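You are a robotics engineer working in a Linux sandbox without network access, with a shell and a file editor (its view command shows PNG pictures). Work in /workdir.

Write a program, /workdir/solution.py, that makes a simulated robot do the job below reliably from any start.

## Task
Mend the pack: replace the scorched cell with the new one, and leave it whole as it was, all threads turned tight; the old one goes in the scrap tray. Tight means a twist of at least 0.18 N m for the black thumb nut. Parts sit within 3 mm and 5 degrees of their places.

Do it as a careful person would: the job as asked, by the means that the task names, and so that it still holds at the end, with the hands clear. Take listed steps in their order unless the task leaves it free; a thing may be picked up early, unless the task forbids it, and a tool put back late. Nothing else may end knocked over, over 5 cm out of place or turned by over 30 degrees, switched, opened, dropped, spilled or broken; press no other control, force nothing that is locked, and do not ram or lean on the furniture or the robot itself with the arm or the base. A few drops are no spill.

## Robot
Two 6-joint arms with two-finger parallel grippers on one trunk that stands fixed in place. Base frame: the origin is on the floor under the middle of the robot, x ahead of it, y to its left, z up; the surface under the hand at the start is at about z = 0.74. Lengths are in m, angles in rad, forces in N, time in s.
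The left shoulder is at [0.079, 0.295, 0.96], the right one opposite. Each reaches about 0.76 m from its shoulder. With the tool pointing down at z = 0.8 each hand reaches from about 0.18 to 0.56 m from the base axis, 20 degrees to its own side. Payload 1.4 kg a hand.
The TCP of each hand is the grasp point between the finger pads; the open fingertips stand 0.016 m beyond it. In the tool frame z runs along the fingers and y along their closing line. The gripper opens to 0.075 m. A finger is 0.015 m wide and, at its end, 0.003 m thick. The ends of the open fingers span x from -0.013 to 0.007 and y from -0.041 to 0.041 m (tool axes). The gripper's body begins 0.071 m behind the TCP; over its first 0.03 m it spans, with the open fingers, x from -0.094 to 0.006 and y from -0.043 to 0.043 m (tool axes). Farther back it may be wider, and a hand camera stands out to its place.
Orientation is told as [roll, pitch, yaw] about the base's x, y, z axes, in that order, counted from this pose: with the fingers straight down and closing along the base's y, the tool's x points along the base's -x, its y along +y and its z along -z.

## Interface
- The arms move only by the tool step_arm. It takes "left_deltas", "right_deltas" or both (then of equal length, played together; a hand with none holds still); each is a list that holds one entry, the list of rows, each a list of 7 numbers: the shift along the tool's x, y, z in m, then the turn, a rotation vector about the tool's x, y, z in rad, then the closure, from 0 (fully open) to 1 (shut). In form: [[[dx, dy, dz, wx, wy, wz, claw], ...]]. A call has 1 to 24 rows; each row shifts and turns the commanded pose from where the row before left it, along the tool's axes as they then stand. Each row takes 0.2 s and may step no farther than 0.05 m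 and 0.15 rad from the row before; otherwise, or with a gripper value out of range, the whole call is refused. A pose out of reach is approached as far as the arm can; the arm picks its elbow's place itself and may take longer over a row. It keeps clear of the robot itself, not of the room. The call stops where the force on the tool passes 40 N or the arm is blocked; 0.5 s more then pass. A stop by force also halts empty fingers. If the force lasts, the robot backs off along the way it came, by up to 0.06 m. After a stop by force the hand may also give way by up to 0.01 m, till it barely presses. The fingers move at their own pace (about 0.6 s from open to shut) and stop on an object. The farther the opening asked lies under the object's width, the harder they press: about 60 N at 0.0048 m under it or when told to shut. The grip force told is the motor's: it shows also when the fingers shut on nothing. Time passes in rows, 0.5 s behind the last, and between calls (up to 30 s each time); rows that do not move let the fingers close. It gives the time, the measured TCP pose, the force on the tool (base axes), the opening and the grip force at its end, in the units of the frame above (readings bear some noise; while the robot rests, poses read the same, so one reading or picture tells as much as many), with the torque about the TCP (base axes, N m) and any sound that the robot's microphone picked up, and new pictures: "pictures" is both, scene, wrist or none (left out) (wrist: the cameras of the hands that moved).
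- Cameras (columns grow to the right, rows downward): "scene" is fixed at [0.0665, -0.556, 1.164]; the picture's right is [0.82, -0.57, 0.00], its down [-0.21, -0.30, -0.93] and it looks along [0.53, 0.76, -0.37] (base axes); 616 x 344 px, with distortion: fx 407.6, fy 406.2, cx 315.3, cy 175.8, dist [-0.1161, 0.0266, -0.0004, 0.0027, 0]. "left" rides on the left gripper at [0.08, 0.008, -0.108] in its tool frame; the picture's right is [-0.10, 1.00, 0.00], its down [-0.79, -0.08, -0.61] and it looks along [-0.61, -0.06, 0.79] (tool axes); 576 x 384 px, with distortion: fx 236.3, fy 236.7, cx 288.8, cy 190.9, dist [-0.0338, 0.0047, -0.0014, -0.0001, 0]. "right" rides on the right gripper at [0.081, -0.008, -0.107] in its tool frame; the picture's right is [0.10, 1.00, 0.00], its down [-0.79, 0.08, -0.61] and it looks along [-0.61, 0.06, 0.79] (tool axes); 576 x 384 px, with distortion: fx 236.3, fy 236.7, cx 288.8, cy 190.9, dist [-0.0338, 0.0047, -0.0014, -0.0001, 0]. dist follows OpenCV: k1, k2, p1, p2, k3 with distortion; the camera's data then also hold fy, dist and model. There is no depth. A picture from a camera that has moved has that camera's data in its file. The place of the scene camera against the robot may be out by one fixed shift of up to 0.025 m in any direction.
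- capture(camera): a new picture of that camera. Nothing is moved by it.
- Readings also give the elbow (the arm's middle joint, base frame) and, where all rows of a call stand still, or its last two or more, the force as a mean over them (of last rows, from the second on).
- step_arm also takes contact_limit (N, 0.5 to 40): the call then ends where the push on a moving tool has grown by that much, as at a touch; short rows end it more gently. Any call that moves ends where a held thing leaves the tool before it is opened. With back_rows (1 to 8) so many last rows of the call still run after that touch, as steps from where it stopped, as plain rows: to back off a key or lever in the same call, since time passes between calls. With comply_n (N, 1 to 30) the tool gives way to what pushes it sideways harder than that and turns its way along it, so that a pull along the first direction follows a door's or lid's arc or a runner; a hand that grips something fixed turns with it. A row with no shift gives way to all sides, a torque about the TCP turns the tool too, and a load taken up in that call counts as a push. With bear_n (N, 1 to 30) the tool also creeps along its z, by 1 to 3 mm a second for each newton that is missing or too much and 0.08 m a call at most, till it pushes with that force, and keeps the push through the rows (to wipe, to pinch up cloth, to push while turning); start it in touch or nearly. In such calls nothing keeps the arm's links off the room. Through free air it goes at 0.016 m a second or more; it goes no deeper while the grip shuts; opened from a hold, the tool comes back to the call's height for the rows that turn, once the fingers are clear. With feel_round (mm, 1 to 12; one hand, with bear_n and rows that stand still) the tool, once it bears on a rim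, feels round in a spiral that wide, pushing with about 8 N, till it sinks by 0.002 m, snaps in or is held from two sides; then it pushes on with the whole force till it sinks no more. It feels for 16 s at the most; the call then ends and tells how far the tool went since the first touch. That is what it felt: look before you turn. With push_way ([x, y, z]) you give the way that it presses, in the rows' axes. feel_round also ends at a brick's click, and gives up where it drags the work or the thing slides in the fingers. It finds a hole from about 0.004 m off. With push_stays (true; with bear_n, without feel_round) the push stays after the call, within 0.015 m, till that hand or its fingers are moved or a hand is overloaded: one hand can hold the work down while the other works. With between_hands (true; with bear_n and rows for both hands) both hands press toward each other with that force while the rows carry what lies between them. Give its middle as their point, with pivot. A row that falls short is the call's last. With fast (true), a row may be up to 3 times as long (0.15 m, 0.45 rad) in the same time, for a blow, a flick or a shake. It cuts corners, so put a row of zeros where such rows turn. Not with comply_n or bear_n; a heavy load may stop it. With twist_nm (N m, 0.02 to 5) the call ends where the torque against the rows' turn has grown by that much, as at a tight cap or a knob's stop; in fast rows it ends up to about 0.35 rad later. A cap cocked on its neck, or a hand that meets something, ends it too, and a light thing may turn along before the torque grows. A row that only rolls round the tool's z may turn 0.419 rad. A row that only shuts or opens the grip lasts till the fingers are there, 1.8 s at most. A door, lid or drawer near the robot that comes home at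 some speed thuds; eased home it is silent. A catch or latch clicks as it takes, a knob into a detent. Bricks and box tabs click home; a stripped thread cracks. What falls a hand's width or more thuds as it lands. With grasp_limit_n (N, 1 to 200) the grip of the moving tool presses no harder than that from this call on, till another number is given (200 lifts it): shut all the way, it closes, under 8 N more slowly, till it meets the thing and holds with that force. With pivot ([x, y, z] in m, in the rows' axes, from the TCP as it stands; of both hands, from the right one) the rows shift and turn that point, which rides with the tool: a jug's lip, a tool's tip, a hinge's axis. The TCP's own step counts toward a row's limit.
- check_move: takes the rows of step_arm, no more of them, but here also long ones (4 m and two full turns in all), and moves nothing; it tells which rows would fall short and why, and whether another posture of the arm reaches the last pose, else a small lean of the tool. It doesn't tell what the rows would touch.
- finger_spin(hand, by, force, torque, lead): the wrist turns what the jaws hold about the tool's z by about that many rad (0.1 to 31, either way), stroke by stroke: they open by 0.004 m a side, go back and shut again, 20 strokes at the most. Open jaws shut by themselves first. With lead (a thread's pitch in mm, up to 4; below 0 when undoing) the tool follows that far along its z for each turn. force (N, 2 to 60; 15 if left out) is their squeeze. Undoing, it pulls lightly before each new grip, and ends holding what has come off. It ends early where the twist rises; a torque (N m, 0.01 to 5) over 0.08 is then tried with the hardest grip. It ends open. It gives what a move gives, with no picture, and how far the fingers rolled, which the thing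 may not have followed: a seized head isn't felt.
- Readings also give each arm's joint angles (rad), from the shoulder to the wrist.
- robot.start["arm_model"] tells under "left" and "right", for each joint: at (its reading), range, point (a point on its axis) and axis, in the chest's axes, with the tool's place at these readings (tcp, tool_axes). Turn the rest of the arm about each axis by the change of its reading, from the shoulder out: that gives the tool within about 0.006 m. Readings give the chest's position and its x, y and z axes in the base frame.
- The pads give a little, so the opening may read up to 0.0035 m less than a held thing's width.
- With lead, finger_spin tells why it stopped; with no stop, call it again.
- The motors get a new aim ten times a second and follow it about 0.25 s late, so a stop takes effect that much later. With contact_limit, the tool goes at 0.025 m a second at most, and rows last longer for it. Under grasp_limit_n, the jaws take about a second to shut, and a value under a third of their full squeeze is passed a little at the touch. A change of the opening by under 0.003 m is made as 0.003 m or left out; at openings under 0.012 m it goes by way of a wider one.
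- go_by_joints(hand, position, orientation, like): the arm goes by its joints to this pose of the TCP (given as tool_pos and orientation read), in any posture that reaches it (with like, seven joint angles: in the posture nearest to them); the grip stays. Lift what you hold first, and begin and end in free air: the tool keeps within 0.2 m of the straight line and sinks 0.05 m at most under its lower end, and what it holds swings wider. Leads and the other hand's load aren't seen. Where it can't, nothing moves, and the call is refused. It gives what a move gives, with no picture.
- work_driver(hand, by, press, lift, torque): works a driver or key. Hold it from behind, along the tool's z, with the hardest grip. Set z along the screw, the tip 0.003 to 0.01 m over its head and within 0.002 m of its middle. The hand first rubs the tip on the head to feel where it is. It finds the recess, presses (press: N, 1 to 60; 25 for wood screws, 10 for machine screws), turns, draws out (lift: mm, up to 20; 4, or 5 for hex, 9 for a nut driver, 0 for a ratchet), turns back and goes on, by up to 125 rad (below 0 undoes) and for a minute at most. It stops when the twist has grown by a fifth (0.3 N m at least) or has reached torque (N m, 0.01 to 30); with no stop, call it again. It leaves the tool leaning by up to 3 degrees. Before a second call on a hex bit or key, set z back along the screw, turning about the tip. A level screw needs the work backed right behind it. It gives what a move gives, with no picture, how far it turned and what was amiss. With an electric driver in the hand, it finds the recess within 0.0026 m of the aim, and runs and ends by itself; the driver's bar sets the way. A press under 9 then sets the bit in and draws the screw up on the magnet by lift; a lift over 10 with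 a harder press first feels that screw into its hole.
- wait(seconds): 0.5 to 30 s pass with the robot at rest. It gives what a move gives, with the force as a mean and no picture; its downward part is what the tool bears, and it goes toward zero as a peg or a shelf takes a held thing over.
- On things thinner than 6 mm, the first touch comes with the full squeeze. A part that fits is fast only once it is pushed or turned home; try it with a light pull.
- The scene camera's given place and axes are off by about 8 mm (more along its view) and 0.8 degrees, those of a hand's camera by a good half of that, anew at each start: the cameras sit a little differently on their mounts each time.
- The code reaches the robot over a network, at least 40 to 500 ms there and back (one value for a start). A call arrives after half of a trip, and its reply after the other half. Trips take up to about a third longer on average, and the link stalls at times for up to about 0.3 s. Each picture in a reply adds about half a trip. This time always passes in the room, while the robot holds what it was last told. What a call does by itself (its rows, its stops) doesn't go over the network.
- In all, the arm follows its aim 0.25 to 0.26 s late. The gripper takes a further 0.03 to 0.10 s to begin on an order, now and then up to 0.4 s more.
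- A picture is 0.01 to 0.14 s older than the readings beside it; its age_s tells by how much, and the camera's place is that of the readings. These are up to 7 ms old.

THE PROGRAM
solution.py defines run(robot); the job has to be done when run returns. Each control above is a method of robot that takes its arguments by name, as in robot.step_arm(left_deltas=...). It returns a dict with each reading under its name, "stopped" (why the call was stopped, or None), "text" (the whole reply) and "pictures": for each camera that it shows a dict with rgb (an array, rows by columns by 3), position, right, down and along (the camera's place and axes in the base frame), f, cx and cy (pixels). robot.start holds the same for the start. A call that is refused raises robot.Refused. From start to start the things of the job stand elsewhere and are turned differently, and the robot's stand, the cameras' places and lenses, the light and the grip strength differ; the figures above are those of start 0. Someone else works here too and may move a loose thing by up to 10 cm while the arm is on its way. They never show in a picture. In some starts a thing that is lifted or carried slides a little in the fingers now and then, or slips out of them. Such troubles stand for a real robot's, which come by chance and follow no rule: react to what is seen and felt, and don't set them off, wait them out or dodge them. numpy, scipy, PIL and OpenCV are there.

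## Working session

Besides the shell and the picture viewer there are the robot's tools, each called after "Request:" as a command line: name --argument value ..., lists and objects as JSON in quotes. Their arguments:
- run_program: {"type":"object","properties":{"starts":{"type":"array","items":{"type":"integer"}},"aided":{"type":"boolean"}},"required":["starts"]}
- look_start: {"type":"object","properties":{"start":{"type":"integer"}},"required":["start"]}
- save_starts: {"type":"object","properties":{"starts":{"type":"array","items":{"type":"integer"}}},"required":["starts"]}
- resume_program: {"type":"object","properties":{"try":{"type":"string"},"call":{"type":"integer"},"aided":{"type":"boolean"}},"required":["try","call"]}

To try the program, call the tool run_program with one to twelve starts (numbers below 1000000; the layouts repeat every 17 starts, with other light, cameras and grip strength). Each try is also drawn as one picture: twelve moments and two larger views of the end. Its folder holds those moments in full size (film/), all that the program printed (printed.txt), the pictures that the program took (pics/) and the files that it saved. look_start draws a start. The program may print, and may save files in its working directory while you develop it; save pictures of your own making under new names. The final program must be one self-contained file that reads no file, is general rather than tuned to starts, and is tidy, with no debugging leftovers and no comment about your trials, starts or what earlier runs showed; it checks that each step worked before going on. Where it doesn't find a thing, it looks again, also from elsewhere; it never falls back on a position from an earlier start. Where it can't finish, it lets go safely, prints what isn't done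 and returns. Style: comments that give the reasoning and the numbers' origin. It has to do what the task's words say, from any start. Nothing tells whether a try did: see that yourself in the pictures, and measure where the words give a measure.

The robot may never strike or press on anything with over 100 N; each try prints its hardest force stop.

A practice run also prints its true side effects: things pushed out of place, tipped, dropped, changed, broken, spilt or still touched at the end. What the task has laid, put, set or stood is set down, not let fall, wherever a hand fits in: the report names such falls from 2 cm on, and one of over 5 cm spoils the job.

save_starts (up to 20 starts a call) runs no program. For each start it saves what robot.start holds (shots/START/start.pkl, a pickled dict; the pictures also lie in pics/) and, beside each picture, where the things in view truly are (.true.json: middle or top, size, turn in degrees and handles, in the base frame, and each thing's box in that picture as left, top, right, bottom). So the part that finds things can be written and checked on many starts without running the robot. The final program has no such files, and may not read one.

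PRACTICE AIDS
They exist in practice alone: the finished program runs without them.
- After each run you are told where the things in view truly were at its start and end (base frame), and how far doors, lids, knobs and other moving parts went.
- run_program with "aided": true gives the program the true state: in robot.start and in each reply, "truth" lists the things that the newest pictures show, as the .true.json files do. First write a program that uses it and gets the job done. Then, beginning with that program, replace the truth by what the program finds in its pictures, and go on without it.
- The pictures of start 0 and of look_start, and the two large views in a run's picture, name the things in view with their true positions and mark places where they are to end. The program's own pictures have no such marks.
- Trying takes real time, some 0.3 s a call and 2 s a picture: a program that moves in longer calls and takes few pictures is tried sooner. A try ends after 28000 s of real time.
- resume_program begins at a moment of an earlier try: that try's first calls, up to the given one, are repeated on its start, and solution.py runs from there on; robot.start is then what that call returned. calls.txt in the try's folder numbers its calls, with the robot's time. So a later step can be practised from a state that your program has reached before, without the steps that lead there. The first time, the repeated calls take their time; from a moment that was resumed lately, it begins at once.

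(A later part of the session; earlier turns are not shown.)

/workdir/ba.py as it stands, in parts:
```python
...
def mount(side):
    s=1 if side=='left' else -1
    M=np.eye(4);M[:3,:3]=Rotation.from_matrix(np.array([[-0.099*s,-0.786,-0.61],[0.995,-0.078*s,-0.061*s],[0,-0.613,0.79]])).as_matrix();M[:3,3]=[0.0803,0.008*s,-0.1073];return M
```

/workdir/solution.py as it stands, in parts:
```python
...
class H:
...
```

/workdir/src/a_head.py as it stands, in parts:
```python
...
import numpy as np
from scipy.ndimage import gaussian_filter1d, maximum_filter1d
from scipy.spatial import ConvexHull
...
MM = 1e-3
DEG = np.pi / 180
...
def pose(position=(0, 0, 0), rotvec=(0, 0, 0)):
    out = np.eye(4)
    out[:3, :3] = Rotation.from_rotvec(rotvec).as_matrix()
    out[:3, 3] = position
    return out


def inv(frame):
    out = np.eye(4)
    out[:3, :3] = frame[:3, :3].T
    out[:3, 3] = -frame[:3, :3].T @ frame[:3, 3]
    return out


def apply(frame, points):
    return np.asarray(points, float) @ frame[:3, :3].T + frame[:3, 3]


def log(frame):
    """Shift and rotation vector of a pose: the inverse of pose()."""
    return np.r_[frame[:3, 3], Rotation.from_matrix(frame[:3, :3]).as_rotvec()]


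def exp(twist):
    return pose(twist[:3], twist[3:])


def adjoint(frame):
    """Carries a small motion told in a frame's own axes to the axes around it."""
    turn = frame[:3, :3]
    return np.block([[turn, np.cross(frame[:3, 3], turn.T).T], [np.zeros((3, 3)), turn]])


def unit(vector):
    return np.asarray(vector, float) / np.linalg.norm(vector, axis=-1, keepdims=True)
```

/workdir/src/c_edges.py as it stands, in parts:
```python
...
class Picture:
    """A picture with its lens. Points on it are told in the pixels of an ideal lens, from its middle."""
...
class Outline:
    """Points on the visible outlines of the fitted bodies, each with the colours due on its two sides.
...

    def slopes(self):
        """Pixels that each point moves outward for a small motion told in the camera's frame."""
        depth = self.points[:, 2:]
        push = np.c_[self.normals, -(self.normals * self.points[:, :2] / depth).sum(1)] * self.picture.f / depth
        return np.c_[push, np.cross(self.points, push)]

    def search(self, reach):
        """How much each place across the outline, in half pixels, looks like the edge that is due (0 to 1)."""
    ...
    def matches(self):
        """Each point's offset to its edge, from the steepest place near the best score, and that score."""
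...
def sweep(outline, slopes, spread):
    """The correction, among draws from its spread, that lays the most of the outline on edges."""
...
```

```bash
cd /workdir; cat > src/b_model.py <<'E'

# ---------------------------------------------------------------- shapes
# Sizes are in mm, measured from pictures of the parts. The bench frame has its origin on the mat under
# the pack's middle, y along the pack to the robot's left, x away from the pack's labelled front, z up.

BLUE, BLACK, STEEL, GREY = (75, 112, 148), (45, 47, 47), (150, 148, 146), (195, 195, 192)
YELLOW, GREEN, RED, BROWN = (215, 190, 30), (35, 105, 62), (200, 42, 36), (50, 28, 12)
BRASS = (130, 100, 45)
UNKNOWN = (-1, -1, -1)
GAMMA = 1.9  # undoing the pictures' gamma keeps a blurred edge from creeping toward its dark side


class Solid:
    """A convex solid, from its corners in mm. Only a traced one is looked for; the others just hide things."""

    def __init__(self, corners, colour, traced=True):
        hull = ConvexHull(np.array(corners, float))
        planes, face = np.unique(hull.equations.round(6), axis=0, return_inverse=True)
        pairs = [(a, k, b) for a, row in enumerate(hull.neighbors) for k, b in enumerate(row) if face[a] < face[b]]
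        self.corners = hull.points[hull.vertices] * MM
        self.planes = planes * [1, 1, 1, MM]
        self.edges = np.array([hull.points[np.delete(hull.simplices[a], k)] for a, k, _ in pairs]) * MM
        self.sides = np.array([(face[a], face[b]) for a, _, b in pairs])
        self.colour, self.traced = colour, traced


def box(xs, ys, zs, colour, traced=True):
    return Solid([(x, y, z) for x in xs for y in ys for z in zs], colour, traced)


def rod(y, radius, zs, colour, traced=True):
    turns = np.arange(32) * np.pi / 16
    return Solid([(radius * np.cos(a), y + radius * np.sin(a), z) for a in turns for z in zs], colour, traced)


def finger(side, colour, margin=0.0):
    """One finger in the tool frame with the jaws shut, from its sections: z, far edge, outer and inner face."""
    sections = ((16, -5.3, 2.8, -0.2), (-11, -29, 7.6, 0.5), (-30, -51, 15.5, 3), (-49, -84, 23.2, 1), (-62, -92, 23.2, 1))
    return [Solid([(x, side * y, z + margin) for z, far, outer, inner in pair
                   for x, y in ((7 + margin, inner - margin), (7 + margin, outer + margin),
                                (far, inner - margin), (far, inner + 2 + margin))], colour)
            for pair in zip(sections, sections[1:])]


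FINGERS = {side: finger(side, (52, 52, 52)) for side in (-1, 1)}
FINGER_MASKS = {side: finger(side, UNKNOWN, 0.8) for side in (-1, 1)}
PALM = [box((-94, 12), (-62, 62), (-100, -61), UNKNOWN)]
BACKDROP = [box((-5000, 5000), (-5000, 5000), (1000, 1010), BLUE, False)]

STUD_Y, STUD_TOP = 87 * MM, 105 * MM
BENCH = [box((-2000, 2000), (-2000, 2000), (-10, 0), BLUE, False)]
FIXTURE = [box((-47, 47), (-127.2, 127.2), (0, 7.6), STEEL), box((-45.2, -34), (-35, 35), (7.6, 8.3), YELLOW)]
FIXTURE += [box((a * 22.5, a * 30), (b * 85, b * 106), (7.6, 19), BLACK) for a in (-1, 1) for b in (-1, 1)]
FIXTURE += [box((a * 9, a * 22.5), (b * 98.5, b * 106), (7.6, 19), BLACK) for a in (-1, 1) for b in (-1, 1)]
BASE = [box((-22, 22), (-98, 98), (7.6, 41.2), BLACK), box((-22.1, -22), (20, 70), (29.2, 38.8), GREY),
        box((-22.1, -22), (-63.3, -27), (29.8, 38.4), (150, 50, 55), False)]
BASE += [rod(y, 6, (41.2, 77), BLACK) for y in (-87, 87)]
COVER = [box((-23.9, 23.9), (-102, 102), (0, 25), GREY),
         Solid([(x, y, z) for x, y in ((-12.3, -45.2), (-12.3, -19.2), (12.6, -32.2)) for z in (25, 25.1)], BLACK, False),
         Solid([(x, y, z) for x, y in ((-10, -42), (-10, -22.4), (8.8, -32.2)) for z in (25, 25.2)], YELLOW)]
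NUT = [rod(0, 8, (0, 5.2), BRASS, False), rod(0, 14.1, (5.2, 15.9), BLACK)]
def cell(colour): return [rod(0, 13.1, (29.2, 65), colour)]
E
cat >> src/c_edges.py <<'E'

class Thing:
    """A body with its pose: in the bench frame, or in the tool frame of the arm that holds it."""

    def __init__(self, solids, place):
        self.solids, self.pose, self.holder = solids, place, None


class Fit:
    """Lays bodies on one picture.

    view: the bench frame in the camera's frame, with view_spread, the covariance of its error.
    fixed: (solids, pose in the bench frame) of the bodies that tell where the camera is.
    free: (solids, pose, spread, held) of the bodies whose pose is sought too; spread is the covariance in the
    body's own axes, and a held body's pose is told in the camera's frame.
    masks: (solids, pose in the camera's frame) of whatever only hides things.
    """

    def __init__(self, picture, view, view_spread, fixed, free=(), masks=()):
        self.picture, self.view, self.fixed, self.masks = picture, view, fixed, masks
        self.free, self.poses = free, [place for _, place, _, _ in free]
        prior = block_diag(view_spread, *[spread for _, _, spread, _ in free])
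        prior = prior + 1e-12 * np.eye(len(prior))
        self.shift, self.spread = np.zeros(len(prior)), prior
        self.quality, self.count = np.zeros(1 + len(free)), np.zeros(1 + len(free))
        for number in range(1 + len(free)):
            # The camera first, then body by body: a search in six unknowns at a time is dense enough.
            outline, slopes = self.trace(5.0)
            own = slice(6 * number, 6 * number + 6)
            outline.keep(outline.numbers == number)
            if len(outline.spots) >= 8:
                step = np.zeros(len(prior))
                step[own] = sweep(outline, slopes[outline.kept][:, own], prior[own, own])
                self.advance(step)
        stiffness = np.linalg.inv(prior)
        for reach in (4, 3, 2, 2):
            outline, slopes = self.trace(2.5)
            if len(slopes) < 8:
                return
            outline.search(reach)
            offsets, score = outline.matches()
            step = np.zeros(len(prior))
            for _ in range(5):
                # Neighbouring points err together, so each counts as good to a pixel only.
                weight = np.clip(3 * score - 0.3, 0, 1) / (1 + ((offsets - slopes @ step) / (0.35 * reach)) ** 2) ** 2
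                self.spread = np.linalg.inv((slopes.T * weight) @ slopes + stiffness)
                step = self.spread @ ((slopes.T * weight) @ offsets - stiffness @ self.shift)
            self.advance(step)
        self.outline = outline
        good = (score > 0.2) & (np.abs(offsets - slopes @ step) < 1)
        self.count = np.bincount(outline.numbers, good, len(self.count))
        self.quality = self.count / np.maximum(np.bincount(outline.numbers, minlength=len(self.count)), 1)

    def trace(self, spacing):
        frames = [place if held else self.view @ place for place, (_, _, _, held) in zip(self.poses, self.free)]
        bodies = [(solids, self.view @ place, 0) for solids, place in self.fixed]
        bodies += [(body[0], frame, k + 1) for k, (body, frame) in enumerate(zip(self.free, frames))]
        outline = Outline(self.picture, bodies + [(solids, frame, None) for solids, frame in self.masks], spacing)
        moves = outline.slopes()
        on_bench = np.array([True] + [not held for _, _, _, held in self.free])[outline.numbers]
        own = [moves @ adjoint(frame) * (outline.numbers == k + 1)[:, None] for k, frame in enumerate(frames)]
        return outline, np.hstack([moves * on_bench[:, None]] + own)

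    def advance(self, step):
        self.shift = self.shift + step
        self.view = exp(step[:6]) @ self.view
        self.poses = [place @ exp(move) for place, move in zip(self.poses, step[6:].reshape(-1, 6))]

E
python3 - <<'E'
s=open('/workdir/src/c_edges.py').read()
s=s.replace('''    def slopes(self):''','''    def keep(self, chosen):
        self.kept = chosen
        for name in ("points", "spots", "normals", "solids", "numbers", "inside", "outside", "step"):
            setattr(self, name, getattr(self, name)[chosen])

    def slopes(self):''')
open('/workdir/src/c_edges.py','w').write(s)
s=open('/workdir/src/a_head.py').read()
s=s.replace("from scipy.ndimage","from scipy.linalg import block_diag\nfrom scipy.ndimage")
s+='''
def spread(shift, turn):
    """Covariance of a pose from its standard deviations in mm and degrees (one number, or one for each axis)."""
    return np.diag(np.r_[np.ones(3) * shift * MM, np.ones(3) * turn * DEG] ** 2)


DOWN = np.diag([-1.0, 1.0, -1.0, 1.0])  # the tool with its fingers straight down and its camera toward -x


def tool_pose(point, yaw, tilt, grip=(0, 0, 0)):
    """The tool with its point `grip` at `point`, jaws level, the wrist leaning toward its camera by `tilt`."""
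    return pose(point, (0, 0, yaw)) @ pose(rotvec=(0, -tilt, 0)) @ DOWN @ pose(-np.array(grip, float))

'''
open('/workdir/src/a_head.py','w').write(s)
E
cat > src/d_arm.py <<'E'

# ---------------------------------------------------------------- the arms

class Unfinished(Exception):
    """A step that could not be made to work."""


JOINTS = [0, 1, 3, 4, 5, 6]  # the third of the seven readings is a dummy
OPEN = 0.075
# What lies between the motors' readings and the true pose of the tool, with its standard deviations:
# each joint's zero, its sag per N m, a shift of the tool, a shift of the bench frame, and each joint's play.
ZERO, SAG, TOOL, FRAME, PLAY = (slice(k, k + 6) for k in range(0, 30, 6))
PLAY_SIZE = np.array([0.12, 0.06, 0.06, 0.1, 0.15, 0.15]) * DEG
ERROR_SIZE = np.r_[np.array([1, 2, 2.5, 3.5, 2.5, 4]) * DEG, np.array([0, 0.15, 0.3, 0.7, 0.6, 0]) * DEG,
                   [1.5 * MM] * 3, [0.4 * DEG] * 3, [5 * MM] * 3, np.array([0.7, 0.7, 2]) * DEG, PLAY_SIZE]


class Arm:
    """One arm. Its goals are true poses in the bench frame; a Kalman filter, fed by the hand camera's
    pictures of the pack, learns how they differ from what the motors read."""

    def __init__(self, robot, side):
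        self.robot, self.side = robot, side
        model = robot.start["arm_model"][side]
        chest = np.array(robot.start["chest position"])
        self.rest, self.limits = np.array(model["at"])[JOINTS], np.array(model["range"])[JOINTS]
        self.points, self.axes = np.array(model["point"])[JOINTS] + chest, unit(model["axis"][:2] + model["axis"][3:])
        self.rest_pose = pose(model["tcp"] + chest, Rotation.from_matrix(np.transpose(model["tool_axes"])).as_rotvec())
        self.bench = pose((0, 0, 0.74))  # the bench frame in the base frame
        self.error, self.doubt = np.zeros(30), np.diag(ERROR_SIZE ** 2)
        self.joints = self.rest
        self.take(robot.start)
        self.aim = self.read  # the commanded pose, which the rows start from
        self.claw, self.squeeze = 1 - self.width / OPEN, None
        self.mount = inv(self.read) @ Picture(robot.start["pictures"][side]).read
        self.held = None

    def chain(self, joints):
        """The tool's pose in the base frame, with a point on each joint's axis and that axis."""
        frame, points, axes = np.eye(4), [], []
        turns = Rotation.from_rotvec(self.axes * (joints - self.rest)[:, None]).as_matrix()
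        for point, axis, turn in zip(self.points, self.axes, turns):
            points.append(apply(frame, point))
            axes.append(frame[:3, :3] @ axis)
            step = np.eye(4)
            step[:3, :3], step[:3, 3] = turn, point - turn @ point
            frame = frame @ step
        return frame @ self.rest_pose, np.array(points), np.array(axes)

    def true_pose(self, joints):
        """The tool's pose in the bench frame at these readings, and how it moves (own axes) with each error."""
        _, points, axes = self.chain(joints)
        # Rough masses of upper arm, forearm, wrist and hand: only the shape of the load matters.
        masses = ((1, points[1:3].mean(0), 1), (1, points[2:4].mean(0), 2), (0.6, points[4], 3), (0.8, points[5], 5))
        load = sum(mass * (np.cross(at - points, (0, 0, -9.8)) * axes).sum(1) * (np.arange(6) <= last)
                   for mass, at, last in masses)
        error = self.error
        tool, points, axes = self.chain(joints + error[ZERO] + error[SAG] * load + error[PLAY])
        tool = tool @ exp(error[TOOL])
        per_joint = adjoint(inv(tool)) @ np.c_[np.cross(points, axes), axes].T
        tool = exp(error[FRAME]) @ inv(self.bench) @ tool
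        return tool, np.hstack([per_joint, per_joint * load, np.eye(6), adjoint(inv(tool)), per_joint])

    def solve(self, goal, joints=None):
        """The readings at which the tool truly stands at the goal, or None where it is out of reach."""
        joints = (self.joints if joints is None else joints).copy()
        scale = np.array([1, 1, 1, 0.2, 0.2, 0.2])  # a radian counts like the hand's length
        for _ in range(30):
            tool, slopes = self.true_pose(joints)
            miss, slopes = scale * log(inv(tool) @ goal), scale[:, None] * slopes[:, ZERO]
            if np.linalg.norm(miss) < 5e-5:
                return joints
            step = np.linalg.solve(slopes.T @ slopes + 2e-5 * np.eye(6), slopes.T @ miss)
            joints = np.clip(joints + step * min(1, 0.5 / np.abs(step).max()), *self.limits.T)
        return None

    def ease(self, goals):
        """The least room (rad) to a joint's stop or a stretched elbow over these poses; below 0: out of reach."""
        room, joints = np.inf, self.rest
        for goal in goals:
            joints = self.solve(goal, joints)
            if joints is None:
                return -1.0
            # The elbow counts half: nearly stretched, the arm follows its aim badly.
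            room = min(room, (joints - self.limits[:, 0]).min(), (self.limits[:, 1] - joints).min(), joints[2] / 2 - 0.15)
        return room

    def take(self, reply):
        """Takes in a reply's readings."""
        self.reply = reply
        turn = Rotation.from_euler("xyz", reply[self.side + "_orientation"]).as_rotvec()
        self.read = pose(reply[self.side + "_tool_pos"], turn) @ DOWN
        self.width = reply[self.side + "_grip_width"]
        # The joints are told coarsely, the pose finely: one Newton step makes them agree.
        joints = np.array(reply[self.side + "_joint angles"])[JOINTS]
        tool, points, axes = self.chain(joints)
        slopes = adjoint(inv(tool)) @ np.c_[np.cross(points, axes), axes].T
        joints = joints + np.linalg.solve(slopes.T @ slopes + 1e-6 * np.eye(6), slopes.T @ log(inv(tool) @ self.read))
        # A joint's play is forgotten as it moves.
        kept = np.ones(30)
        kept[PLAY] = np.exp(-np.abs(joints - self.joints) / 0.03 - 0.05)
        self.error = self.error * kept
        self.doubt = self.doubt * np.outer(kept, kept) + np.diag(ERROR_SIZE ** 2 * (1 - kept ** 2))
        self.joints = joints

    @property
    def tool(self):
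        return self.true_pose(self.joints)[0]

    def view(self):
        """The bench frame as the camera is expected to see it, and how that moves with each error."""
        tool, slopes = self.true_pose(self.joints)
        return inv(tool @ self.mount), -adjoint(inv(self.mount)) @ slopes

    def learn(self, slopes, before, shift, after):
        """Kalman update from a fit that moved the view by `shift` and narrowed its spread from `before` to `after`."""
        gain = self.doubt @ slopes.T @ np.linalg.inv(before)
        self.error = self.error + gain @ shift
        self.doubt = self.doubt - gain @ (before - after) @ gain.T

    def hand(self, shapes):
        """The hand's parts in the camera's frame."""
        frame = inv(self.mount)
        return [(shapes[side], frame @ pose((0, side * self.width / 2, 0))) for side in (-1, 1)] + [(PALM, frame)]

    def rows_to(self, aim, pace, turn_pace):
        """Rows that take the commanded pose straight to this one (base frame)."""
        start, change = self.aim, log(inv(self.aim) @ aim)
        count = int(max(1, np.ceil(np.linalg.norm(change[:3]) / pace), np.ceil(np.linalg.norm(change[3:]) / turn_pace)))
        rows = []
        for k in range(1, count + 1):
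            before, self.aim = self.aim, start @ exp(change * k / count)
            rows.append(log(inv(before) @ self.aim).tolist() + [self.claw])
        return rows

    def rows(self, *goals, pace=0.035, turn_pace=0.14):
        """Rows through true poses in the bench frame."""
        rows, joints = [], self.joints
        aims = []
        for goal in goals:
            joints = self.solve(goal, joints)
            if joints is None:
                raise Unfinished(f"a pose is out of the {self.side} arm's reach")
            aims.append(self.chain(joints)[0])
        for aim in aims:
            rows += self.rows_to(aim, pace, turn_pace)
        return rows

    def pause(self, count=1, opening=None):
        """Rows that stand still, with the jaws set to this opening from now on."""
        if opening is not None:
            self.claw = float(np.clip(1 - opening / OPEN, 0, 1))
        return [[0.0] * 6 + [self.claw] for _ in range(count)]

    def play(self, rows, **options):
        """Plays rows. Returns why they were stopped, or None."""
        while rows:
            self.take(self.robot.step_arm(**{self.side + "_deltas": [rows[:24]]}, **options))
            rows = rows[24:]
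            if self.reply["stopped"]:
                break
        if self.reply["stopped"] or "bear_n" in options or "comply_n" in options:
            self.aim = self.read
        return self.reply["stopped"]

    def move(self, *goals, **paces):
        """Goes through these poses in free air."""
        stopped = self.play(self.rows(*goals, **paces))
        if stopped:
            raise Unfinished(f"the {self.side} arm was stopped on its way ({stopped})")

    def picture(self):
        self.take(self.robot.capture(camera=self.side))
        return Picture(self.reply["pictures"][self.side])

    def find_fingers(self, picture):
        """Learns how the camera sits on its mount from the open fingers' outline against the mat."""
        parts = [(solids, self.mount @ frame) for solids, frame in self.hand(FINGERS)]
        fit = Fit(picture, inv(self.mount), spread((3, 3, 6), 0.3), parts, masks=[(BACKDROP, np.eye(4))])
        if fit.quality[0] > 0.5:
            self.mount = inv(fit.view)
        return fit.quality[0] > 0.5

E
cat > xjob.py <<'E'
import pickle, os
np.set_printoptions(precision=2,suppress=True,linewidth=220)
U=np.array([MM]*3+[DEG]*3)
def note(*a):
    with open('note.txt','a') as f: print(*a,file=f)
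def truth(r,names):
    return [(t['name'][-9:],t['centre'],t['yaw'],t['tilt']) for t in r.get('truth',[]) if any(n in t['name'] for n in names)]
def st(a,tag=''):
    r=a.reply;e=log(inv(a.aim)@a.read);R=a.aim[:3,:3]
    note(tag,'t',r.get('clock'),'tcp',a.tool[:3,3]*1e3,'lag',R@e[:3]*1e3,R@e[3:]/DEG,'F',r[a.side+'_force'],'T',r[a.side+'_torque'],'w',a.width,r[a.side+'_gripper_force'],r['stopped'] or '',[l for l in r['text'].split('\n') if not l.startswith(('left_','right_','chest','clock','left joints','right joints'))])
class X:
    def __init__(s,robot):
        s.robot=robot;s.L=Arm(robot,'left');s.R=Arm(robot,'right')
        b=[t for t in robot.start['truth'] if 'base' in t['name']][0]
        for a in(s.L,s.R): a.bench=pose(b['centre'][:2]+[0.74],(0,0,(b['yaw']+90)*DEG))
        s.things={'bench':Thing(BENCH+FIXTURE+BASE,pose()),'cover':Thing(COVER,pose((0,0,.071)))}
        for k,y in enumerate((-60,-30,0,30,60)): s.things['c%d'%k]=Thing(cell(BROWN if y==-30 else GREEN),pose((0,y*MM,.012)))
        for k in(-1,1): s.things['n%d'%k]=Thing(NUT,pose((0,k*STUD_Y,.096)))
    def look(s,a,free={},tag=''):
        pic=a.picture();view,H=a.view();C=H@a.doubt@H.T+spread(0.15,0.03)
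        fixed=[(t.solids,t.pose) for n,t in s.things.items() if n not in free and t.holder is None]
        fr=[(s.things[n].solids,inv(a.mount)@s.things[n].pose if s.things[n].holder else s.things[n].pose,sp,s.things[n].holder is not None) for n,sp in free.items()]
        f=Fit(pic,view,C,fixed,fr,a.hand(FINGER_MASKS))
        if f.quality[0]>0.4: a.learn(H,C,f.shift[:6],f.spread[:6,:6])
        for n,p in zip(free,f.poses): s.things[n].pose=a.mount@p if s.things[n].holder else p
        note('look',tag,f.quality,f.count,'shift',adjoint(a.mount)@f.shift[:6]/U,[(n,log(a.tool@s.things[n].pose if s.things[n].holder else s.things[n].pose)/U) for n in free])
        return f
    def begin(s):
        L,R=s.L,s.R
        R.play(R.rows_to(pose((0.22,-0.3,1.0))@DOWN,.04,.14))
        L.play(L.rows_to(pose((0.28,0.25,0.99))@DOWN,.04,.14)+L.rows_to(tool_pose((0.25,0.25,0.86),0,-15*DEG),.04,.14))
        note(L.find_fingers(L.picture()))
        for p,y,t in (((-.14,0,.2),0,5),((-.06,0.02,.19),-20,20),((-.02,0.08,.17),-80,20),((-.02,0.06,.17),10,35)):
            L.move(tool_pose(p,y*DEG,t*DEG));s.look(L)
    def save(s,name):
        d=dict(s.__dict__);r=s.robot
        for a in(s.L,s.R): a.robot=None
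        d.pop('robot');pickle.dump(d,open(name+'.pkl','wb'))
        for a in(s.L,s.R): a.robot=r
        note('SAVED',name,'clock',s.L.reply['clock'])
E
cat > m.py <<'E'
GRIP=np.array([1,0,10])*MM
def run(robot):
    s=X(robot);s.begin();L=s.L
    y=STUD_Y;n=s.things['n1'];tilt=25*DEG;y0,y1=-65*DEG,35*DEG
    at=lambda z,yaw:tool_pose((0,y,z),yaw,tilt,GRIP)
    L.move(at(.135,y0));s.look(L);L.play(L.pause(1,.044))
    L.move(at(.1085,y0));s.look(L);st(L)
    rise=0
    for k in range(14):
        z=.1085+rise
        L.play(L.pause(1,0),grasp_limit_n=40 if k==0 else 15);st(L,'shut')
        ys=np.linspace(y0,y1,14)[1:]
        if k==0:
            for yy in ys[:4]: L.play(L.rows(at(z,yy)));st(L,' turn')
            ys=ys[4:]
        L.play(L.rows(*[at(z,yy) for yy in ys]));st(L,'turned')
        L.play(L.pause(1,.044))
        L.move(*[at(z,yy) for yy in np.linspace(y1,y0,14)[1:]])
        s.look(L,{'n1':spread((.3,.3,1.5),(.3,.3,0))});rise=n.pose[2,3]-.096;note(truth(L.reply,['nut','base']))
E
cat > mk.sh <<'E'
cat src/a_head.py src/b_model.py src/c_edges.py src/d_arm.py xjob.py m.py > solution.py; python3 -c "import solution"
E
sh mk.sh
```

```text
(no output)
```

Request:
run_program --starts '[1]' --aided true

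```text
start 1: the program crashed; ended at 5 s after 3 calls; force stops 0; side effects: none; picture: runs/005_start1/film.png
truly, at the start (base frame, m): green cell middle [0.49, 0.16, 0.784], turned -90.0 degrees; green cell middle [0.49, 0.13, 0.784], turned -90.0 degrees; green cell middle [0.49, 0.1, 0.784], turned -90.0 degrees; new cell middle [0.45, 0.266, 0.772], turned 69.0 degrees; green cell middle [0.49, 0.04, 0.784], turned -90.0 degrees; pack cover middle [0.49, 0.1, 0.824], turned -90.0 degrees; black thumb nut middle [0.49, 0.187, 0.844], turned -90.0 degrees; black thumb nut middle [0.49, 0.013, 0.844], turned -90.0 degrees; scorched cell middle [0.49, 0.07, 0.784], turned -90.0 degrees; scrap top [0.49, -0.17, 0.744], turned -90.0 degrees; scrap tray middle [0.49, -0.17, 0.757], turned -90.0 degrees; five-cell pack base middle [0.49, 0.1, 0.797], turned -90.0 degrees
truly, at the end (base frame, m): green cell middle [0.49, 0.16, 0.784], turned -90.0 degrees; green cell middle [0.49, 0.13, 0.784], turned -90.0 degrees; green cell middle [0.49, 0.1, 0.784], turned -90.0 degrees; new cell middle [0.45, 0.266, 0.772], turned 69.0 degrees; green cell middle [0.49, 0.04, 0.784], turned -90.0 degrees; pack cover middle [0.49, 0.1, 0.824], turned -90.0 degrees; black thumb nut middle [0.49, 0.187, 0.844], turned -90.0 degrees; black thumb nut middle [0.49, 0.013, 0.844], turned -90.0 degrees; scorched cell middle [0.49, 0.07, 0.784], turned -90.0 degrees; scrap top [0.49, -0.17, 0.744], turned -90.0 degrees; five-cell pack base middle [0.49, 0.1, 0.797], turned -90.0 degrees; scrap tray middle [0.49, -0.17, 0.757], turned -90.0 degrees
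Traceback (most recent call last):
  File "solution.py", line 587, in run
    s=X(robot);s.begin();L=s.L
               ~~~~~~~^^
  File "solution.py", line 576, in begin
    note(L.find_fingers(L.picture()))
                        ~~~~~~~~~^^
  File "solution.py", line 534, in picture
    self.take(self.robot.capture(camera=self.side))
    ~~~~~~~~~^^^^^^^^^^^^^^^^^^^^^^^^^^^^^^^^^^^^^^
  File "solution.py", line 452, in take
    turn = Rotation.from_euler("xyz", reply[self.side + "_orientation"]).as_rotvec()
                                      ~~~~~^^^^^^^^^^^^^^^^^^^^^^^^^^^^
KeyError: 'left_orientation'
```

```bash
cd /workdir; cat $(ls -td runs/*|head -1)/note.txt | cut -c1-260
```

```text
cat: runs/005_start1/note.txt: No such file or directory
```

```bash
cd /workdir; python3 - <<'E'
s=open('/workdir/src/d_arm.py').read()
s=s.replace('''        self.take(self.robot.capture(camera=self.side))
''','''        """A picture with its readings, after a row at rest: a picture is up to 0.14 s older than they are."""
        self.play(self.pause(), pictures="wrist")
''')
open('/workdir/src/d_arm.py','w').write(s)
E
sh mk.sh
```

```text
(no output)
```

Request:
run_program --starts '[1]' --aided true

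```text
start 1: the program ran to its end; ended at 193 s after 90 calls; force stops 0; side effects: none; picture: runs/006_start1/film.png
truly, at the start (base frame, m): green cell middle [0.49, 0.16, 0.784], turned -90.0 degrees; green cell middle [0.49, 0.13, 0.784], turned -90.0 degrees; green cell middle [0.49, 0.1, 0.784], turned -90.0 degrees; new cell middle [0.45, 0.266, 0.772], turned 69.0 degrees; green cell middle [0.49, 0.04, 0.784], turned -90.0 degrees; pack cover middle [0.49, 0.1, 0.824], turned -90.0 degrees; black thumb nut middle [0.49, 0.187, 0.844], turned -90.0 degrees; black thumb nut middle [0.49, 0.013, 0.844], turned -90.0 degrees; scorched cell middle [0.49, 0.07, 0.784], turned -90.0 degrees; scrap top [0.49, -0.17, 0.744], turned -90.0 degrees; scrap tray middle [0.49, -0.17, 0.757], turned -90.0 degrees; five-cell pack base middle [0.49, 0.1, 0.797], turned -90.0 degrees
truly, at the end (base frame, m): green cell middle [0.49, 0.16, 0.784], turned -90.0 degrees; green cell middle [0.49, 0.13, 0.784], turned -90.0 degrees; green cell middle [0.49, 0.1, 0.784], turned -90.0 degrees; new cell middle [0.45, 0.266, 0.772], turned 69.0 degrees; green cell middle [0.49, 0.04, 0.784], turned -90.0 degrees; pack cover middle [0.49, 0.1, 0.824], turned -90.0 degrees; black thumb nut middle [0.49, 0.187, 0.848], turned -142.0 degrees; black thumb nut middle [0.49, 0.013, 0.844], turned -90.0 degrees; scorched cell middle [0.49, 0.07, 0.784], turned -90.0 degrees; scrap top [0.49, -0.17, 0.744], turned -90.0 degrees; five-cell pack base middle [0.49, 0.1, 0.797], turned -90.0 degrees; leaflet middle [0.749, 0.065, 0.873], turned -82.0 degrees; scrap tray middle [0.49, -0.17, 0.757], turned -90.0 degrees
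```

```bash
cd /workdir; cat $(ls -td runs/*|head -1)/note.txt | cut -c1-230 | sed 's/  */ /g' | grep -v ^shut
```

```text
True
look [0.75] [305.] shift [-0.09 3.84 2.52 0.81 3.32 2.33] []
look [0.8] [518.] shift [-0.24 0.94 -1.22 0.05 -0.31 0.1 ] []
look [0.84] [329.] shift [ 0.01 -0.02 -1.2 -0.01 -0.16 0.04] []
look [0.81] [493.] shift [-0.64 -0.8 0.16 -0.15 0.1 0.01] []
look [0.83] [415.] shift [-0.09 0.18 -0.24 -0.05 -0.01 0.05] []
look [0.83] [416.] shift [-0.5 -0.14 -0.09 0.04 -0.03 0.14] []
 t 27.4 tcp [ -2.66 93.3 118.22] lag [-1.23 2.82 0.47] [-0.07 0.02 0.06] F [0.8, -0.2, 1.2] T [0.0, 0.02, 0.0] w 0.0439 0.1 []
 turn t 30.6 tcp [ -2.87 91.91 118.36] lag [-1.09 2.15 0.4 ] [-0.27 0.25 -0.8 ] F [-2.4, 1.1, 2.6] T [0.18, -0.11, -0.12] w 0.027 34.6 []
 turn t 31.6 tcp [ -3.14 91.66 118.7 ] lag [-0.96 2.14 0.8 ] [-0.2 0.33 -0.92] F [2.9, -0.9, 3.5] T [0.2, -0.06, -0.08] w 0.027 34.8 []
 turn t 32.8 tcp [ -3.99 90.6 118.53] lag [-1.49 1.41 0.63] [-0.11 0.4 -0.47] F [2.8, 1.2, 3.5] T [0.02, -0.05, -0.08] w 0.027 34.6 []
 turn t 33.8 tcp [ -4.13 90.2 118.67] lag [-1.37 1.33 0.82] [-0.17 0.62 -0.53] F [1.0, -0.9, 3.7] T [0.06, -0.09, -0.08] w 0.027 34.9 []
turned t 36.4 tcp [ -5.36 84.79 118.6 ] lag [-2.62 -0.23 0.67] [-0.17 0.34 -0.64] F [-4.6, 0.7, 1.8] T [0.07, -0.09, -0.06] w 0.027 34.8 []
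look [0.82 0.9 ] [378. 45.] shift [-0.4 0.39 -0.1 0.04 -0.09 0.02] [('n1', array([ 0.11, 87.1 , 96.19, -0.04, 0.01, -0. ]))]
[('thumb nut', [0.49, 0.187, 0.844], 9.0, 0), ('thumb nut', [0.49, 0.013, 0.844], -90.0, 0), ('pack base', [0.49, 0.1, 0.797], -90.0, 0)]
turned t 47.9 tcp [ -3.84 84.71 118.34] lag [-1.13 -0.33 0.25] [-0.24 0.41 -0.54] F [-5.8, 2.1, -0.7] T [-0.03, -0.09, -0.03] w 0.0267 16.8 []
look [0.83 0.9 ] [378. 45.] shift [ 0.13 0.06 -0.15 0.09 -0.03 -0.02] [('n1', array([ 0.12, 87.17, 96.55, -0.09, 0.01, -0. ]))]
[('thumb nut', [0.49, 0.187, 0.845], 108.0, 0), ('thumb nut', [0.49, 0.013, 0.844], -90.0, 0), ('pack base', [0.49, 0.1, 0.797], -90.0, 0)]
turned t 59.4 tcp [ -5.44 84.57 118. ] lag [-2.69 -0.65 -0.45] [-0.69 0.38 -0.75] F [-3.7, 1.5, 0.0] T [0.07, 0.11, -0.07] w 0.0272 9.1 []
look [0.79 0.9 ] [364. 45.] shift [ 0.03 -0.17 0.11 -0.08 0.03 -0.04] [('n1', array([-0.2 , 87.12, 96.73, -0.12, -0.05, -0. ]))]
[('thumb nut', [0.49, 0.187, 0.845], -153.0, 0), ('thumb nut', [0.49, 0.013, 0.844], -90.0, 0), ('pack base', [0.49, 0.1, 0.797], -90.0, 0)]
turned t 70.9 tcp [ -4.85 84.17 119.03] lag [-2.18 -0.85 0.35] [-0.3 0.19 -0.72] F [-4.7, 2.4, 1.0] T [-0.08, 0.0, -0.03] w 0.0272 14.0 []
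look [0.79 0.92] [368. 47.] shift [ 0.02 -0.01 -0.23 -0.02 -0.03 0.03] [('n1', array([-0.3 , 87.14, 97.07, -0.15, -0.09, -0. ]))]
[('thumb nut', [0.49, 0.187, 0.845], -54.0, 0), ('thumb nut', [0.49, 0.013, 0.844], -90.0, 0), ('pack base', [0.49, 0.1, 0.797], -90.0, 0)]
turned t 82.5 tcp [ -4.82 84.48 118.98] lag [-2.1 -0.67 -0.04] [-0.45 0.24 -0.7 ] F [-4.9, 1.8, 1.3] T [0.0, -0.03, -0.06] w 0.0268 16.5 []
look [0.81 0.92] [371. 47.] shift [-0.08 -0.32 0.07 0.02 0. 0.06] [('n1', array([-0.32, 87.2 , 97.36, -0.19, -0.1 , -0. ]))]
[('thumb nut', [0.49, 0.187, 0.845], 46.0, 0), ('thumb nut', [0.49, 0.013, 0.844], -90.0, 0), ('pack base', [0.49, 0.1, 0.797], -90.0, 0)]
turned t 94.1 tcp [ -4.5 84.06 119.96] lag [-1.71 -0.82 0.64] [ 0. 0.17 -0.17] F [-5.4, 2.6, -0.4] T [-0.12, -0.07, -0.09] w 0.0268 15.8 []
look [0.8 0.88] [369. 46.] shift [-0.62 -0.51 0.14 0.02 -0.04 0.08] [('n1', array([-0.37, 87.23, 97.68, -0.2 , -0.11, -0. ]))]
[('thumb nut', [0.49, 0.187, 0.846], 145.0, 0), ('thumb nut', [0.49, 0.013, 0.844], -90.0, 0), ('pack base', [0.49, 0.1, 0.797], -90.0, 0)]
turned t 105.7 tcp [ -4.53 83.83 119.63] lag [-1.68 -0.65 0.01] [-0.19 0.25 -0.38] F [-6.3, 4.3, -0.2] T [-0.15, -0.14, -0.04] w 0.0274 9.0 []
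look [0.8 0.96] [368. 49.] shift [-0.24 -0.13 -0.14 -0.03 -0. 0.02] [('n1', array([-0.37, 87.26, 97.98, -0.21, -0.12, -0. ]))]
[('thumb nut', [0.49, 0.187, 0.846], -116.0, 0), ('thumb nut', [0.49, 0.013, 0.844], -90.0, 0), ('pack base', [0.49, 0.1, 0.797], -90.0, 0)]
turned t 117.4 tcp [ -4.59 84.05 120.62] lag [-1.84 -0.88 0.68] [-0.1 0.28 -0.62] F [-5.5, 2.5, -0.4] T [-0.07, -0.12, -0.06] w 0.0268 15.4 []
look [0.79 0.92] [365. 48.] shift [-0.28 0.14 -0.08 -0.03 -0.05 0.01] [('n1', array([-0.26, 87.34, 98.27, -0.23, -0.1 , -0. ]))]
[('thumb nut', [0.49, 0.187, 0.846], -16.0, 0), ('thumb nut', [0.49, 0.013, 0.844], -90.0, 0), ('pack base', [0.49, 0.1, 0.797], -90.0, 0)]
turned t 129.1 tcp [ -3.9 84.58 120.56] lag [-1.21 -0.42 0.34] [0.11 0.33 0.01] F [-5.4, 4.3, -0.6] T [-0.16, -0.09, -0.09] w 0.0267 15.4 []
look [0.82 0.92] [377. 49.] shift [-0.09 -0.11 0. -0.02 -0. -0.06] [('n1', array([-0.35, 87.35, 98.53, -0.23, -0.12, -0. ]))]
[('thumb nut', [0.49, 0.187, 0.847], 83.0, 0), ('thumb nut', [0.49, 0.013, 0.844], -90.0, 0), ('pack base', [0.49, 0.1, 0.797], -90.0, 0)]
turned t 140.3 tcp [ -4.14 84.36 121.85] lag [-1.43 -0.62 1.36] [ 0.15 0.23 -0.44] F [0.4, 0.1, 1.1] T [-0.06, -0.1, -0.02] w 0.0273 10.4 []
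look [0.8 0.92] [370. 49.] shift [ 0.15 -0.04 0.12 0.01 0.03 -0.01] [('n1', array([-0.31, 87.38, 98.79, -0.24, -0.11, -0. ]))]
[('thumb nut', [0.49, 0.187, 0.847], -178.0, 0), ('thumb nut', [0.49, 0.013, 0.844], -90.0, 0), ('pack base', [0.49, 0.1, 0.797], -90.0, 0)]
turned t 152.2 tcp [ -3.72 84.12 120.52] lag [-1.02 -0.98 -0.23] [ 0.07 0.16 -0.31] F [0.3, 1.2, 0.2] T [-0.12, -0.12, -0.08] w 0.027 12.9 []
look [0.8 0.92] [366. 49.] shift [-0.17 -0.1 -0.08 -0.03 0.03 -0. ] [('n1', array([-0.34, 87.39, 99.14, -0.24, -0.12, -0. ]))]
[('thumb nut', [0.49, 0.187, 0.847], -78.0, 0), ('thumb nut', [0.49, 0.013, 0.844], -90.0, 0), ('pack base', [0.49, 0.1, 0.797], -90.0, 0)]
turned t 163.8 tcp [ -3.76 84.03 122.49] lag [-1.04 -0.9 1.36] [ 0.26 0.17 -0.14] F [1.0, 0.5, 0.9] T [0.02, 0.05, -0.03] w 0.0267 15.9 []
look [0.81 0.89] [372. 47.] shift [ 0.1 -0.04 -0.1 -0.03 0.06 -0.01] [('n1', array([-0.36, 87.41, 99.36, -0.24, -0.12, -0. ]))]
[('thumb nut', [0.49, 0.187, 0.847], 19.0, 0), ('thumb nut', [0.49, 0.013, 0.844], -90.0, 0), ('pack base', [0.49, 0.1, 0.797], -90.0, 0)]
turned t 175.1 tcp [ -3.75 84.1 122.98] lag [-1.04 -1.02 1.53] [ 0.59 -0.22 -0.11] F [-4.1, 3.9, 0.3] T [-0.09, -0.04, -0.05] w 0.0272 10.1 []
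look [0.78 0.89] [362. 48.] shift [-0.11 -0.14 -0.07 -0.03 0.05 0.03] [('n1', array([-0.44, 87.37, 99.64, -0.23, -0.13, -0. ]))]
[('thumb nut', [0.49, 0.187, 0.848], 119.0, 0), ('thumb nut', [0.49, 0.013, 0.844], -90.0, 0), ('pack base', [0.49, 0.1, 0.797], -90.0, 0)]
turned t 187.1 tcp [ -2.87 84.74 122.38] lag [-0.1 -0.23 0.65] [ 0.35 -0.23 -0.28] F [-4.4, 3.1, 0.3] T [-0.09, -0.08, -0.07] w 0.027 15.7 []
look [0.78 0.92] [359. 49.] shift [-0.13 -0.01 -0.13 -0.07 0.07 -0.01] [('n1', array([-0.42, 87.37, 99.93, -0.22, -0.12, -0. ]))]
[('thumb nut', [0.49, 0.187, 0.848], -142.0, 0), ('thumb nut', [0.49, 0.013, 0.844], -90.0, 0), ('pack base', [0.49, 0.1, 0.797], -90.0, 0)]
```

```bash
cd /workdir; cat > m.py <<'E'
import time
GRIP=np.array([1,0,10])*MM
def run(robot):
    t0=time.time()
    s=X(robot);s.begin();L=s.L
    y=STUD_Y;n=s.things['n1'];tilt=25*DEG
    at=lambda z,yaw:tool_pose((0,y,z),yaw,tilt,GRIP)
    ok=[a for a in range(-120,100,5) if L.ease([at(.118,a*DEG)])>0.1];note(ok[0],ok[-1])
    y0,y1=max(ok[0],-100)*DEG,min(ok[-1],65)*DEG
    L.move(at(.135,y0));s.look(L);L.play(L.pause(1,.044))
    L.move(at(.1085,y0));s.look(L)
    rise=0;note(time.time()-t0,L.reply['clock'])
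    for k in range(25):
        z=.1085+rise;ys=np.linspace(y0,y1,11)
        L.play(L.pause(4,0)+L.rows(*[at(z+.0004*i/10,yy) for i,yy in enumerate(ys[1:])],turn_pace=.4)+L.pause(1),grasp_limit_n=40 if k==0 else 15,fast=True);st(L,'turned')
        L.play(L.pause(2,.044)+L.rows(*[at(z,yy) for yy in ys[::-1][1:]],turn_pace=.4),fast=True)
        s.look(L,{'n1':spread((.3,.3,1.5),(.3,.3,0))});rise=n.pose[2,3]-.096;note(truth(L.reply,['nut']))
    note(time.time()-t0,L.reply['clock'])
E
sh mk.sh
```

```text
(no output)
```

Request:
run_program --starts '[1]' --aided true

```text
start 1: the program ran to its end; ended at 270 s after 91 calls; force stops 0; side effects: none; picture: runs/007_start1/film.png
truly, at the start (base frame, m): green cell middle [0.49, 0.16, 0.784], turned -90.0 degrees; green cell middle [0.49, 0.13, 0.784], turned -90.0 degrees; green cell middle [0.49, 0.1, 0.784], turned -90.0 degrees; new cell middle [0.45, 0.266, 0.772], turned 69.0 degrees; green cell middle [0.49, 0.04, 0.784], turned -90.0 degrees; pack cover middle [0.49, 0.1, 0.824], turned -90.0 degrees; black thumb nut middle [0.49, 0.187, 0.844], turned -90.0 degrees; black thumb nut middle [0.49, 0.013, 0.844], turned -90.0 degrees; scorched cell middle [0.49, 0.07, 0.784], turned -90.0 degrees; scrap top [0.49, -0.17, 0.744], turned -90.0 degrees; scrap tray middle [0.49, -0.17, 0.757], turned -90.0 degrees; five-cell pack base middle [0.49, 0.1, 0.797], turned -90.0 degrees
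truly, at the end (base frame, m): green cell middle [0.49, 0.16, 0.784], turned -90.0 degrees; green cell middle [0.49, 0.13, 0.784], turned -90.0 degrees; green cell middle [0.49, 0.1, 0.784], turned -90.0 degrees; new cell middle [0.45, 0.266, 0.772], turned 69.0 degrees; green cell middle [0.49, 0.04, 0.784], turned -90.0 degrees; pack cover middle [0.49, 0.1, 0.824], turned -90.0 degrees; black thumb nut middle [0.49, 0.188, 0.85], turned 71.0 degrees; black thumb nut middle [0.49, 0.013, 0.844], turned -90.0 degrees; scorched cell middle [0.49, 0.07, 0.784], turned -90.0 degrees; scrap top [0.49, -0.17, 0.744], turned -90.0 degrees; five-cell pack base middle [0.49, 0.1, 0.797], turned -90.0 degrees; leaflet middle [0.749, 0.065, 0.873], turned -82.0 degrees; scrap tray middle [0.49, -0.17, 0.757], turned -90.0 degrees
```

```bash
cd /workdir; cat $(ls -td runs/*|head -1)/note.txt | cut -c1-230 | sed 's/  */ /g; s/shift \[[^]]*\]//; s/, (.thumb nut., \[0.49, 0.013.*//; s/tcp \[[^]]*\]//' | awk '/^turned/{if(++n>2 && n<20)next}1' | tail -n +7
```

```text
look [0.86] [348.]  []
look [0.9] [342.]  []
20.092534065246582 28.3
turned t 33.2  lag [-1.69 -1.32 0.93] [-0.43 0.38 -0.32] F [-0.4, 0.0, 2.5] T [-0.1, -0.07, -0.07] w 0.0267 35.0 []
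look [0.92 0.86] [301. 42.]  [('n1', array([-0.05, 87.05, 96.19, -0.02, -0.01, -0. ]))]
[('thumb nut', [0.49, 0.187, 0.845], 75.0, 0)
turned t 42.7  lag [-2.05 -1.47 -0.56] [-0.93 0.3 -0.44] F [-5.4, 1.6, -0.9] T [-0.04, -0.04, -0.01] w 0.0273 10.1 []
look [0.89 0.88] [290. 42.]  [('n1', array([-0.06, 87.09, 96.62, -0.03, -0. , -0. ]))]
[('thumb nut', [0.49, 0.187, 0.845], -121.0, 0)
look [0.89 0.91] [290. 43.]  [('n1', array([-0.15, 87.15, 97.09, -0.06, -0.01, -0. ]))]
[('thumb nut', [0.49, 0.187, 0.845], 45.0, 0)
look [0.9 0.88] [292. 43.]  [('n1', array([-0.16, 87.19, 97.65, -0.07, -0.01, 0. ]))]
[('thumb nut', [0.49, 0.187, 0.846], -151.0, 0)
look [0.91 0.92] [293. 45.]  [('n1', array([-0.17, 87.24, 98.01, -0.1 , -0.01, -0. ]))]
[('thumb nut', [0.49, 0.187, 0.846], 14.0, 0)
look [0.92 0.94] [297. 46.]  [('n1', array([-0.15, 87.27, 98.55, -0.12, -0. , -0. ]))]
[('thumb nut', [0.49, 0.187, 0.847], 178.0, 0)
look [0.91 0.92] [293. 46.]  [('n1', array([-0.08, 87.28, 99.05, -0.11, 0.02, -0. ]))]
[('thumb nut', [0.49, 0.187, 0.847], -16.0, 0)
look [0.93 0.96] [298. 47.]  [('n1', array([-0.17, 87.31, 99.55, -0.12, 0. , -0. ]))]
[('thumb nut', [0.49, 0.187, 0.848], 147.0, 0)
look [0.95 0.92] [303. 48.]  [('n1', array([ 0.02, 87.32, 99.97, -0.12, 0.04, -0. ]))]
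[('thumb nut', [0.49, 0.187, 0.848], -48.0, 0)
look [0.9 0.94] [287. 48.]  [('n1', array([ 0.03, 87.33, 100.42, -0.11, 0.06, -0. ]))]
[('thumb nut', [0.49, 0.187, 0.849], 116.0, 0)
look [0.94 0.94] [304. 48.]  [('n1', array([ 0.02, 87.36, 100.95, -0.13, 0.07, -0. ]))]
[('thumb nut', [0.49, 0.187, 0.849], -79.0, 0)
look [0.91 0.98] [290. 50.]  [('n1', array([ -0.08, 87.39, 101.41, -0.13, 0.05, 0. ]))]
[('thumb nut', [0.49, 0.187, 0.85], 85.0, 0)
look [0.93 1. ] [297. 51.]  [('n1', array([ -0.08, 87.42, 101.84, -0.14, 0.06, 0. ]))]
[('thumb nut', [0.49, 0.187, 0.85], -110.0, 0)
look [0.89 0.98] [285. 52.]  [('n1', array([ -0.16, 87.48, 101.85, -0.17, 0.04, 0. ]))]
[('thumb nut', [0.49, 0.188, 0.85], 55.0, 0)
look [0.9 1. ] [286. 52.]  [('n1', array([ -0.24, 87.54, 101.82, -0.17, 0.02, 0. ]))]
[('thumb nut', [0.49, 0.188, 0.85], -138.0, 0)
look [0.9 1. ] [287. 50.]  [('n1', array([ -0.25, 87.58, 101.91, -0.19, 0.03, 0. ]))]
[('thumb nut', [0.49, 0.188, 0.85], 27.0, 0)
look [0.92 0.96] [291. 49.]  [('n1', array([ -0.1 , 87.57, 102.32, -0.19, 0.06, 0. ]))]
[('thumb nut', [0.49, 0.187, 0.85], -167.0, 0)
look [0.87 1. ] [275. 53.]  [('n1', array([ 0.08, 87.54, 102.42, -0.18, 0.09, 0. ]))]
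[('thumb nut', [0.49, 0.187, 0.85], -5.0, 0)
look [0.9 0.94] [284. 49.]  [('n1', array([ 0.07, 87.6 , 102.04, -0.21, 0.09, 0. ]))]
[('thumb nut', [0.49, 0.188, 0.85], 159.0, 0)
turned t 216.9  lag [-1.71 -1.14 1.61] [ 0.05 -0.05 0.13] F [-3.9, 1.9, -0.3] T [-0.02, -0.02, -0.01] w 0.0268 15.9 []
look [0.84 0.96] [267. 50.]  [('n1', array([ 0.22, 87.58, 102.29, -0.2 , 0.12, 0. ]))]
[('thumb nut', [0.49, 0.187, 0.85], -35.0, 0)
turned t 226.4  lag [-2.05 -0.82 1.27] [ 0.02 -0.15 -0.04] F [-2.5, 2.2, -0.4] T [-0.03, 0.01, -0.01] w 0.0269 15.3 []
look [0.88 0.96] [279. 53.]  [('n1', array([ 0.2 , 87.63, 102.06, -0.23, 0.13, 0. ]))]
[('thumb nut', [0.49, 0.188, 0.85], 134.0, 0)
turned t 236.0  lag [-1.24 -0.05 1.48] [ 0.12 -0.19 -0.04] F [-3.9, 1.8, 0.4] T [-0.07, 0.0, -0.03] w 0.027 15.7 []
look [0.88 1. ] [277. 51.]  [('n1', array([ 0.02, 87.65, 102.49, -0.2 , 0.1 , 0. ]))]
[('thumb nut', [0.489, 0.187, 0.85], -61.0, 0)
turned t 245.7  lag [-1.64 -1.38 1.59] [-0.07 -0.06 -0.08] F [-5.0, 1.9, -0.3] T [-0.05, 0.0, -0.04] w 0.0269 15.9 []
look [0.87 0.96] [275. 51.]  [('n1', array([ 0.05, 87.67, 102.1 , -0.21, 0.12, 0. ]))]
[('thumb nut', [0.49, 0.188, 0.85], 102.0, 0)
turned t 255.3  lag [-1.29 -1.06 1.8 ] [-0.01 -0.15 -0.15] F [-3.6, 2.0, 0.4] T [-0.06, -0.01, 0.01] w 0.0268 15.9 []
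look [0.91 0.96] [285. 50.]  [('n1', array([ -0.03, 87.67, 102.4 , -0.2 , 0.1 , 0. ]))]
[('thumb nut', [0.49, 0.187, 0.85], -93.0, 0)
turned t 265.0  lag [-1.45 -1.13 1.95] [-0.03 -0.02 -0.16] F [-5.2, 1.3, -0.7] T [-0.01, 0.03, -0.03] w 0.027 15.8 []
look [0.9 0.96] [283. 52.]  [('n1', array([ 0.12, 87.67, 102.05, -0.21, 0.13, 0. ]))]
[('thumb nut', [0.49, 0.188, 0.85], 71.0, 0)
303.0377652645111 269.5
```

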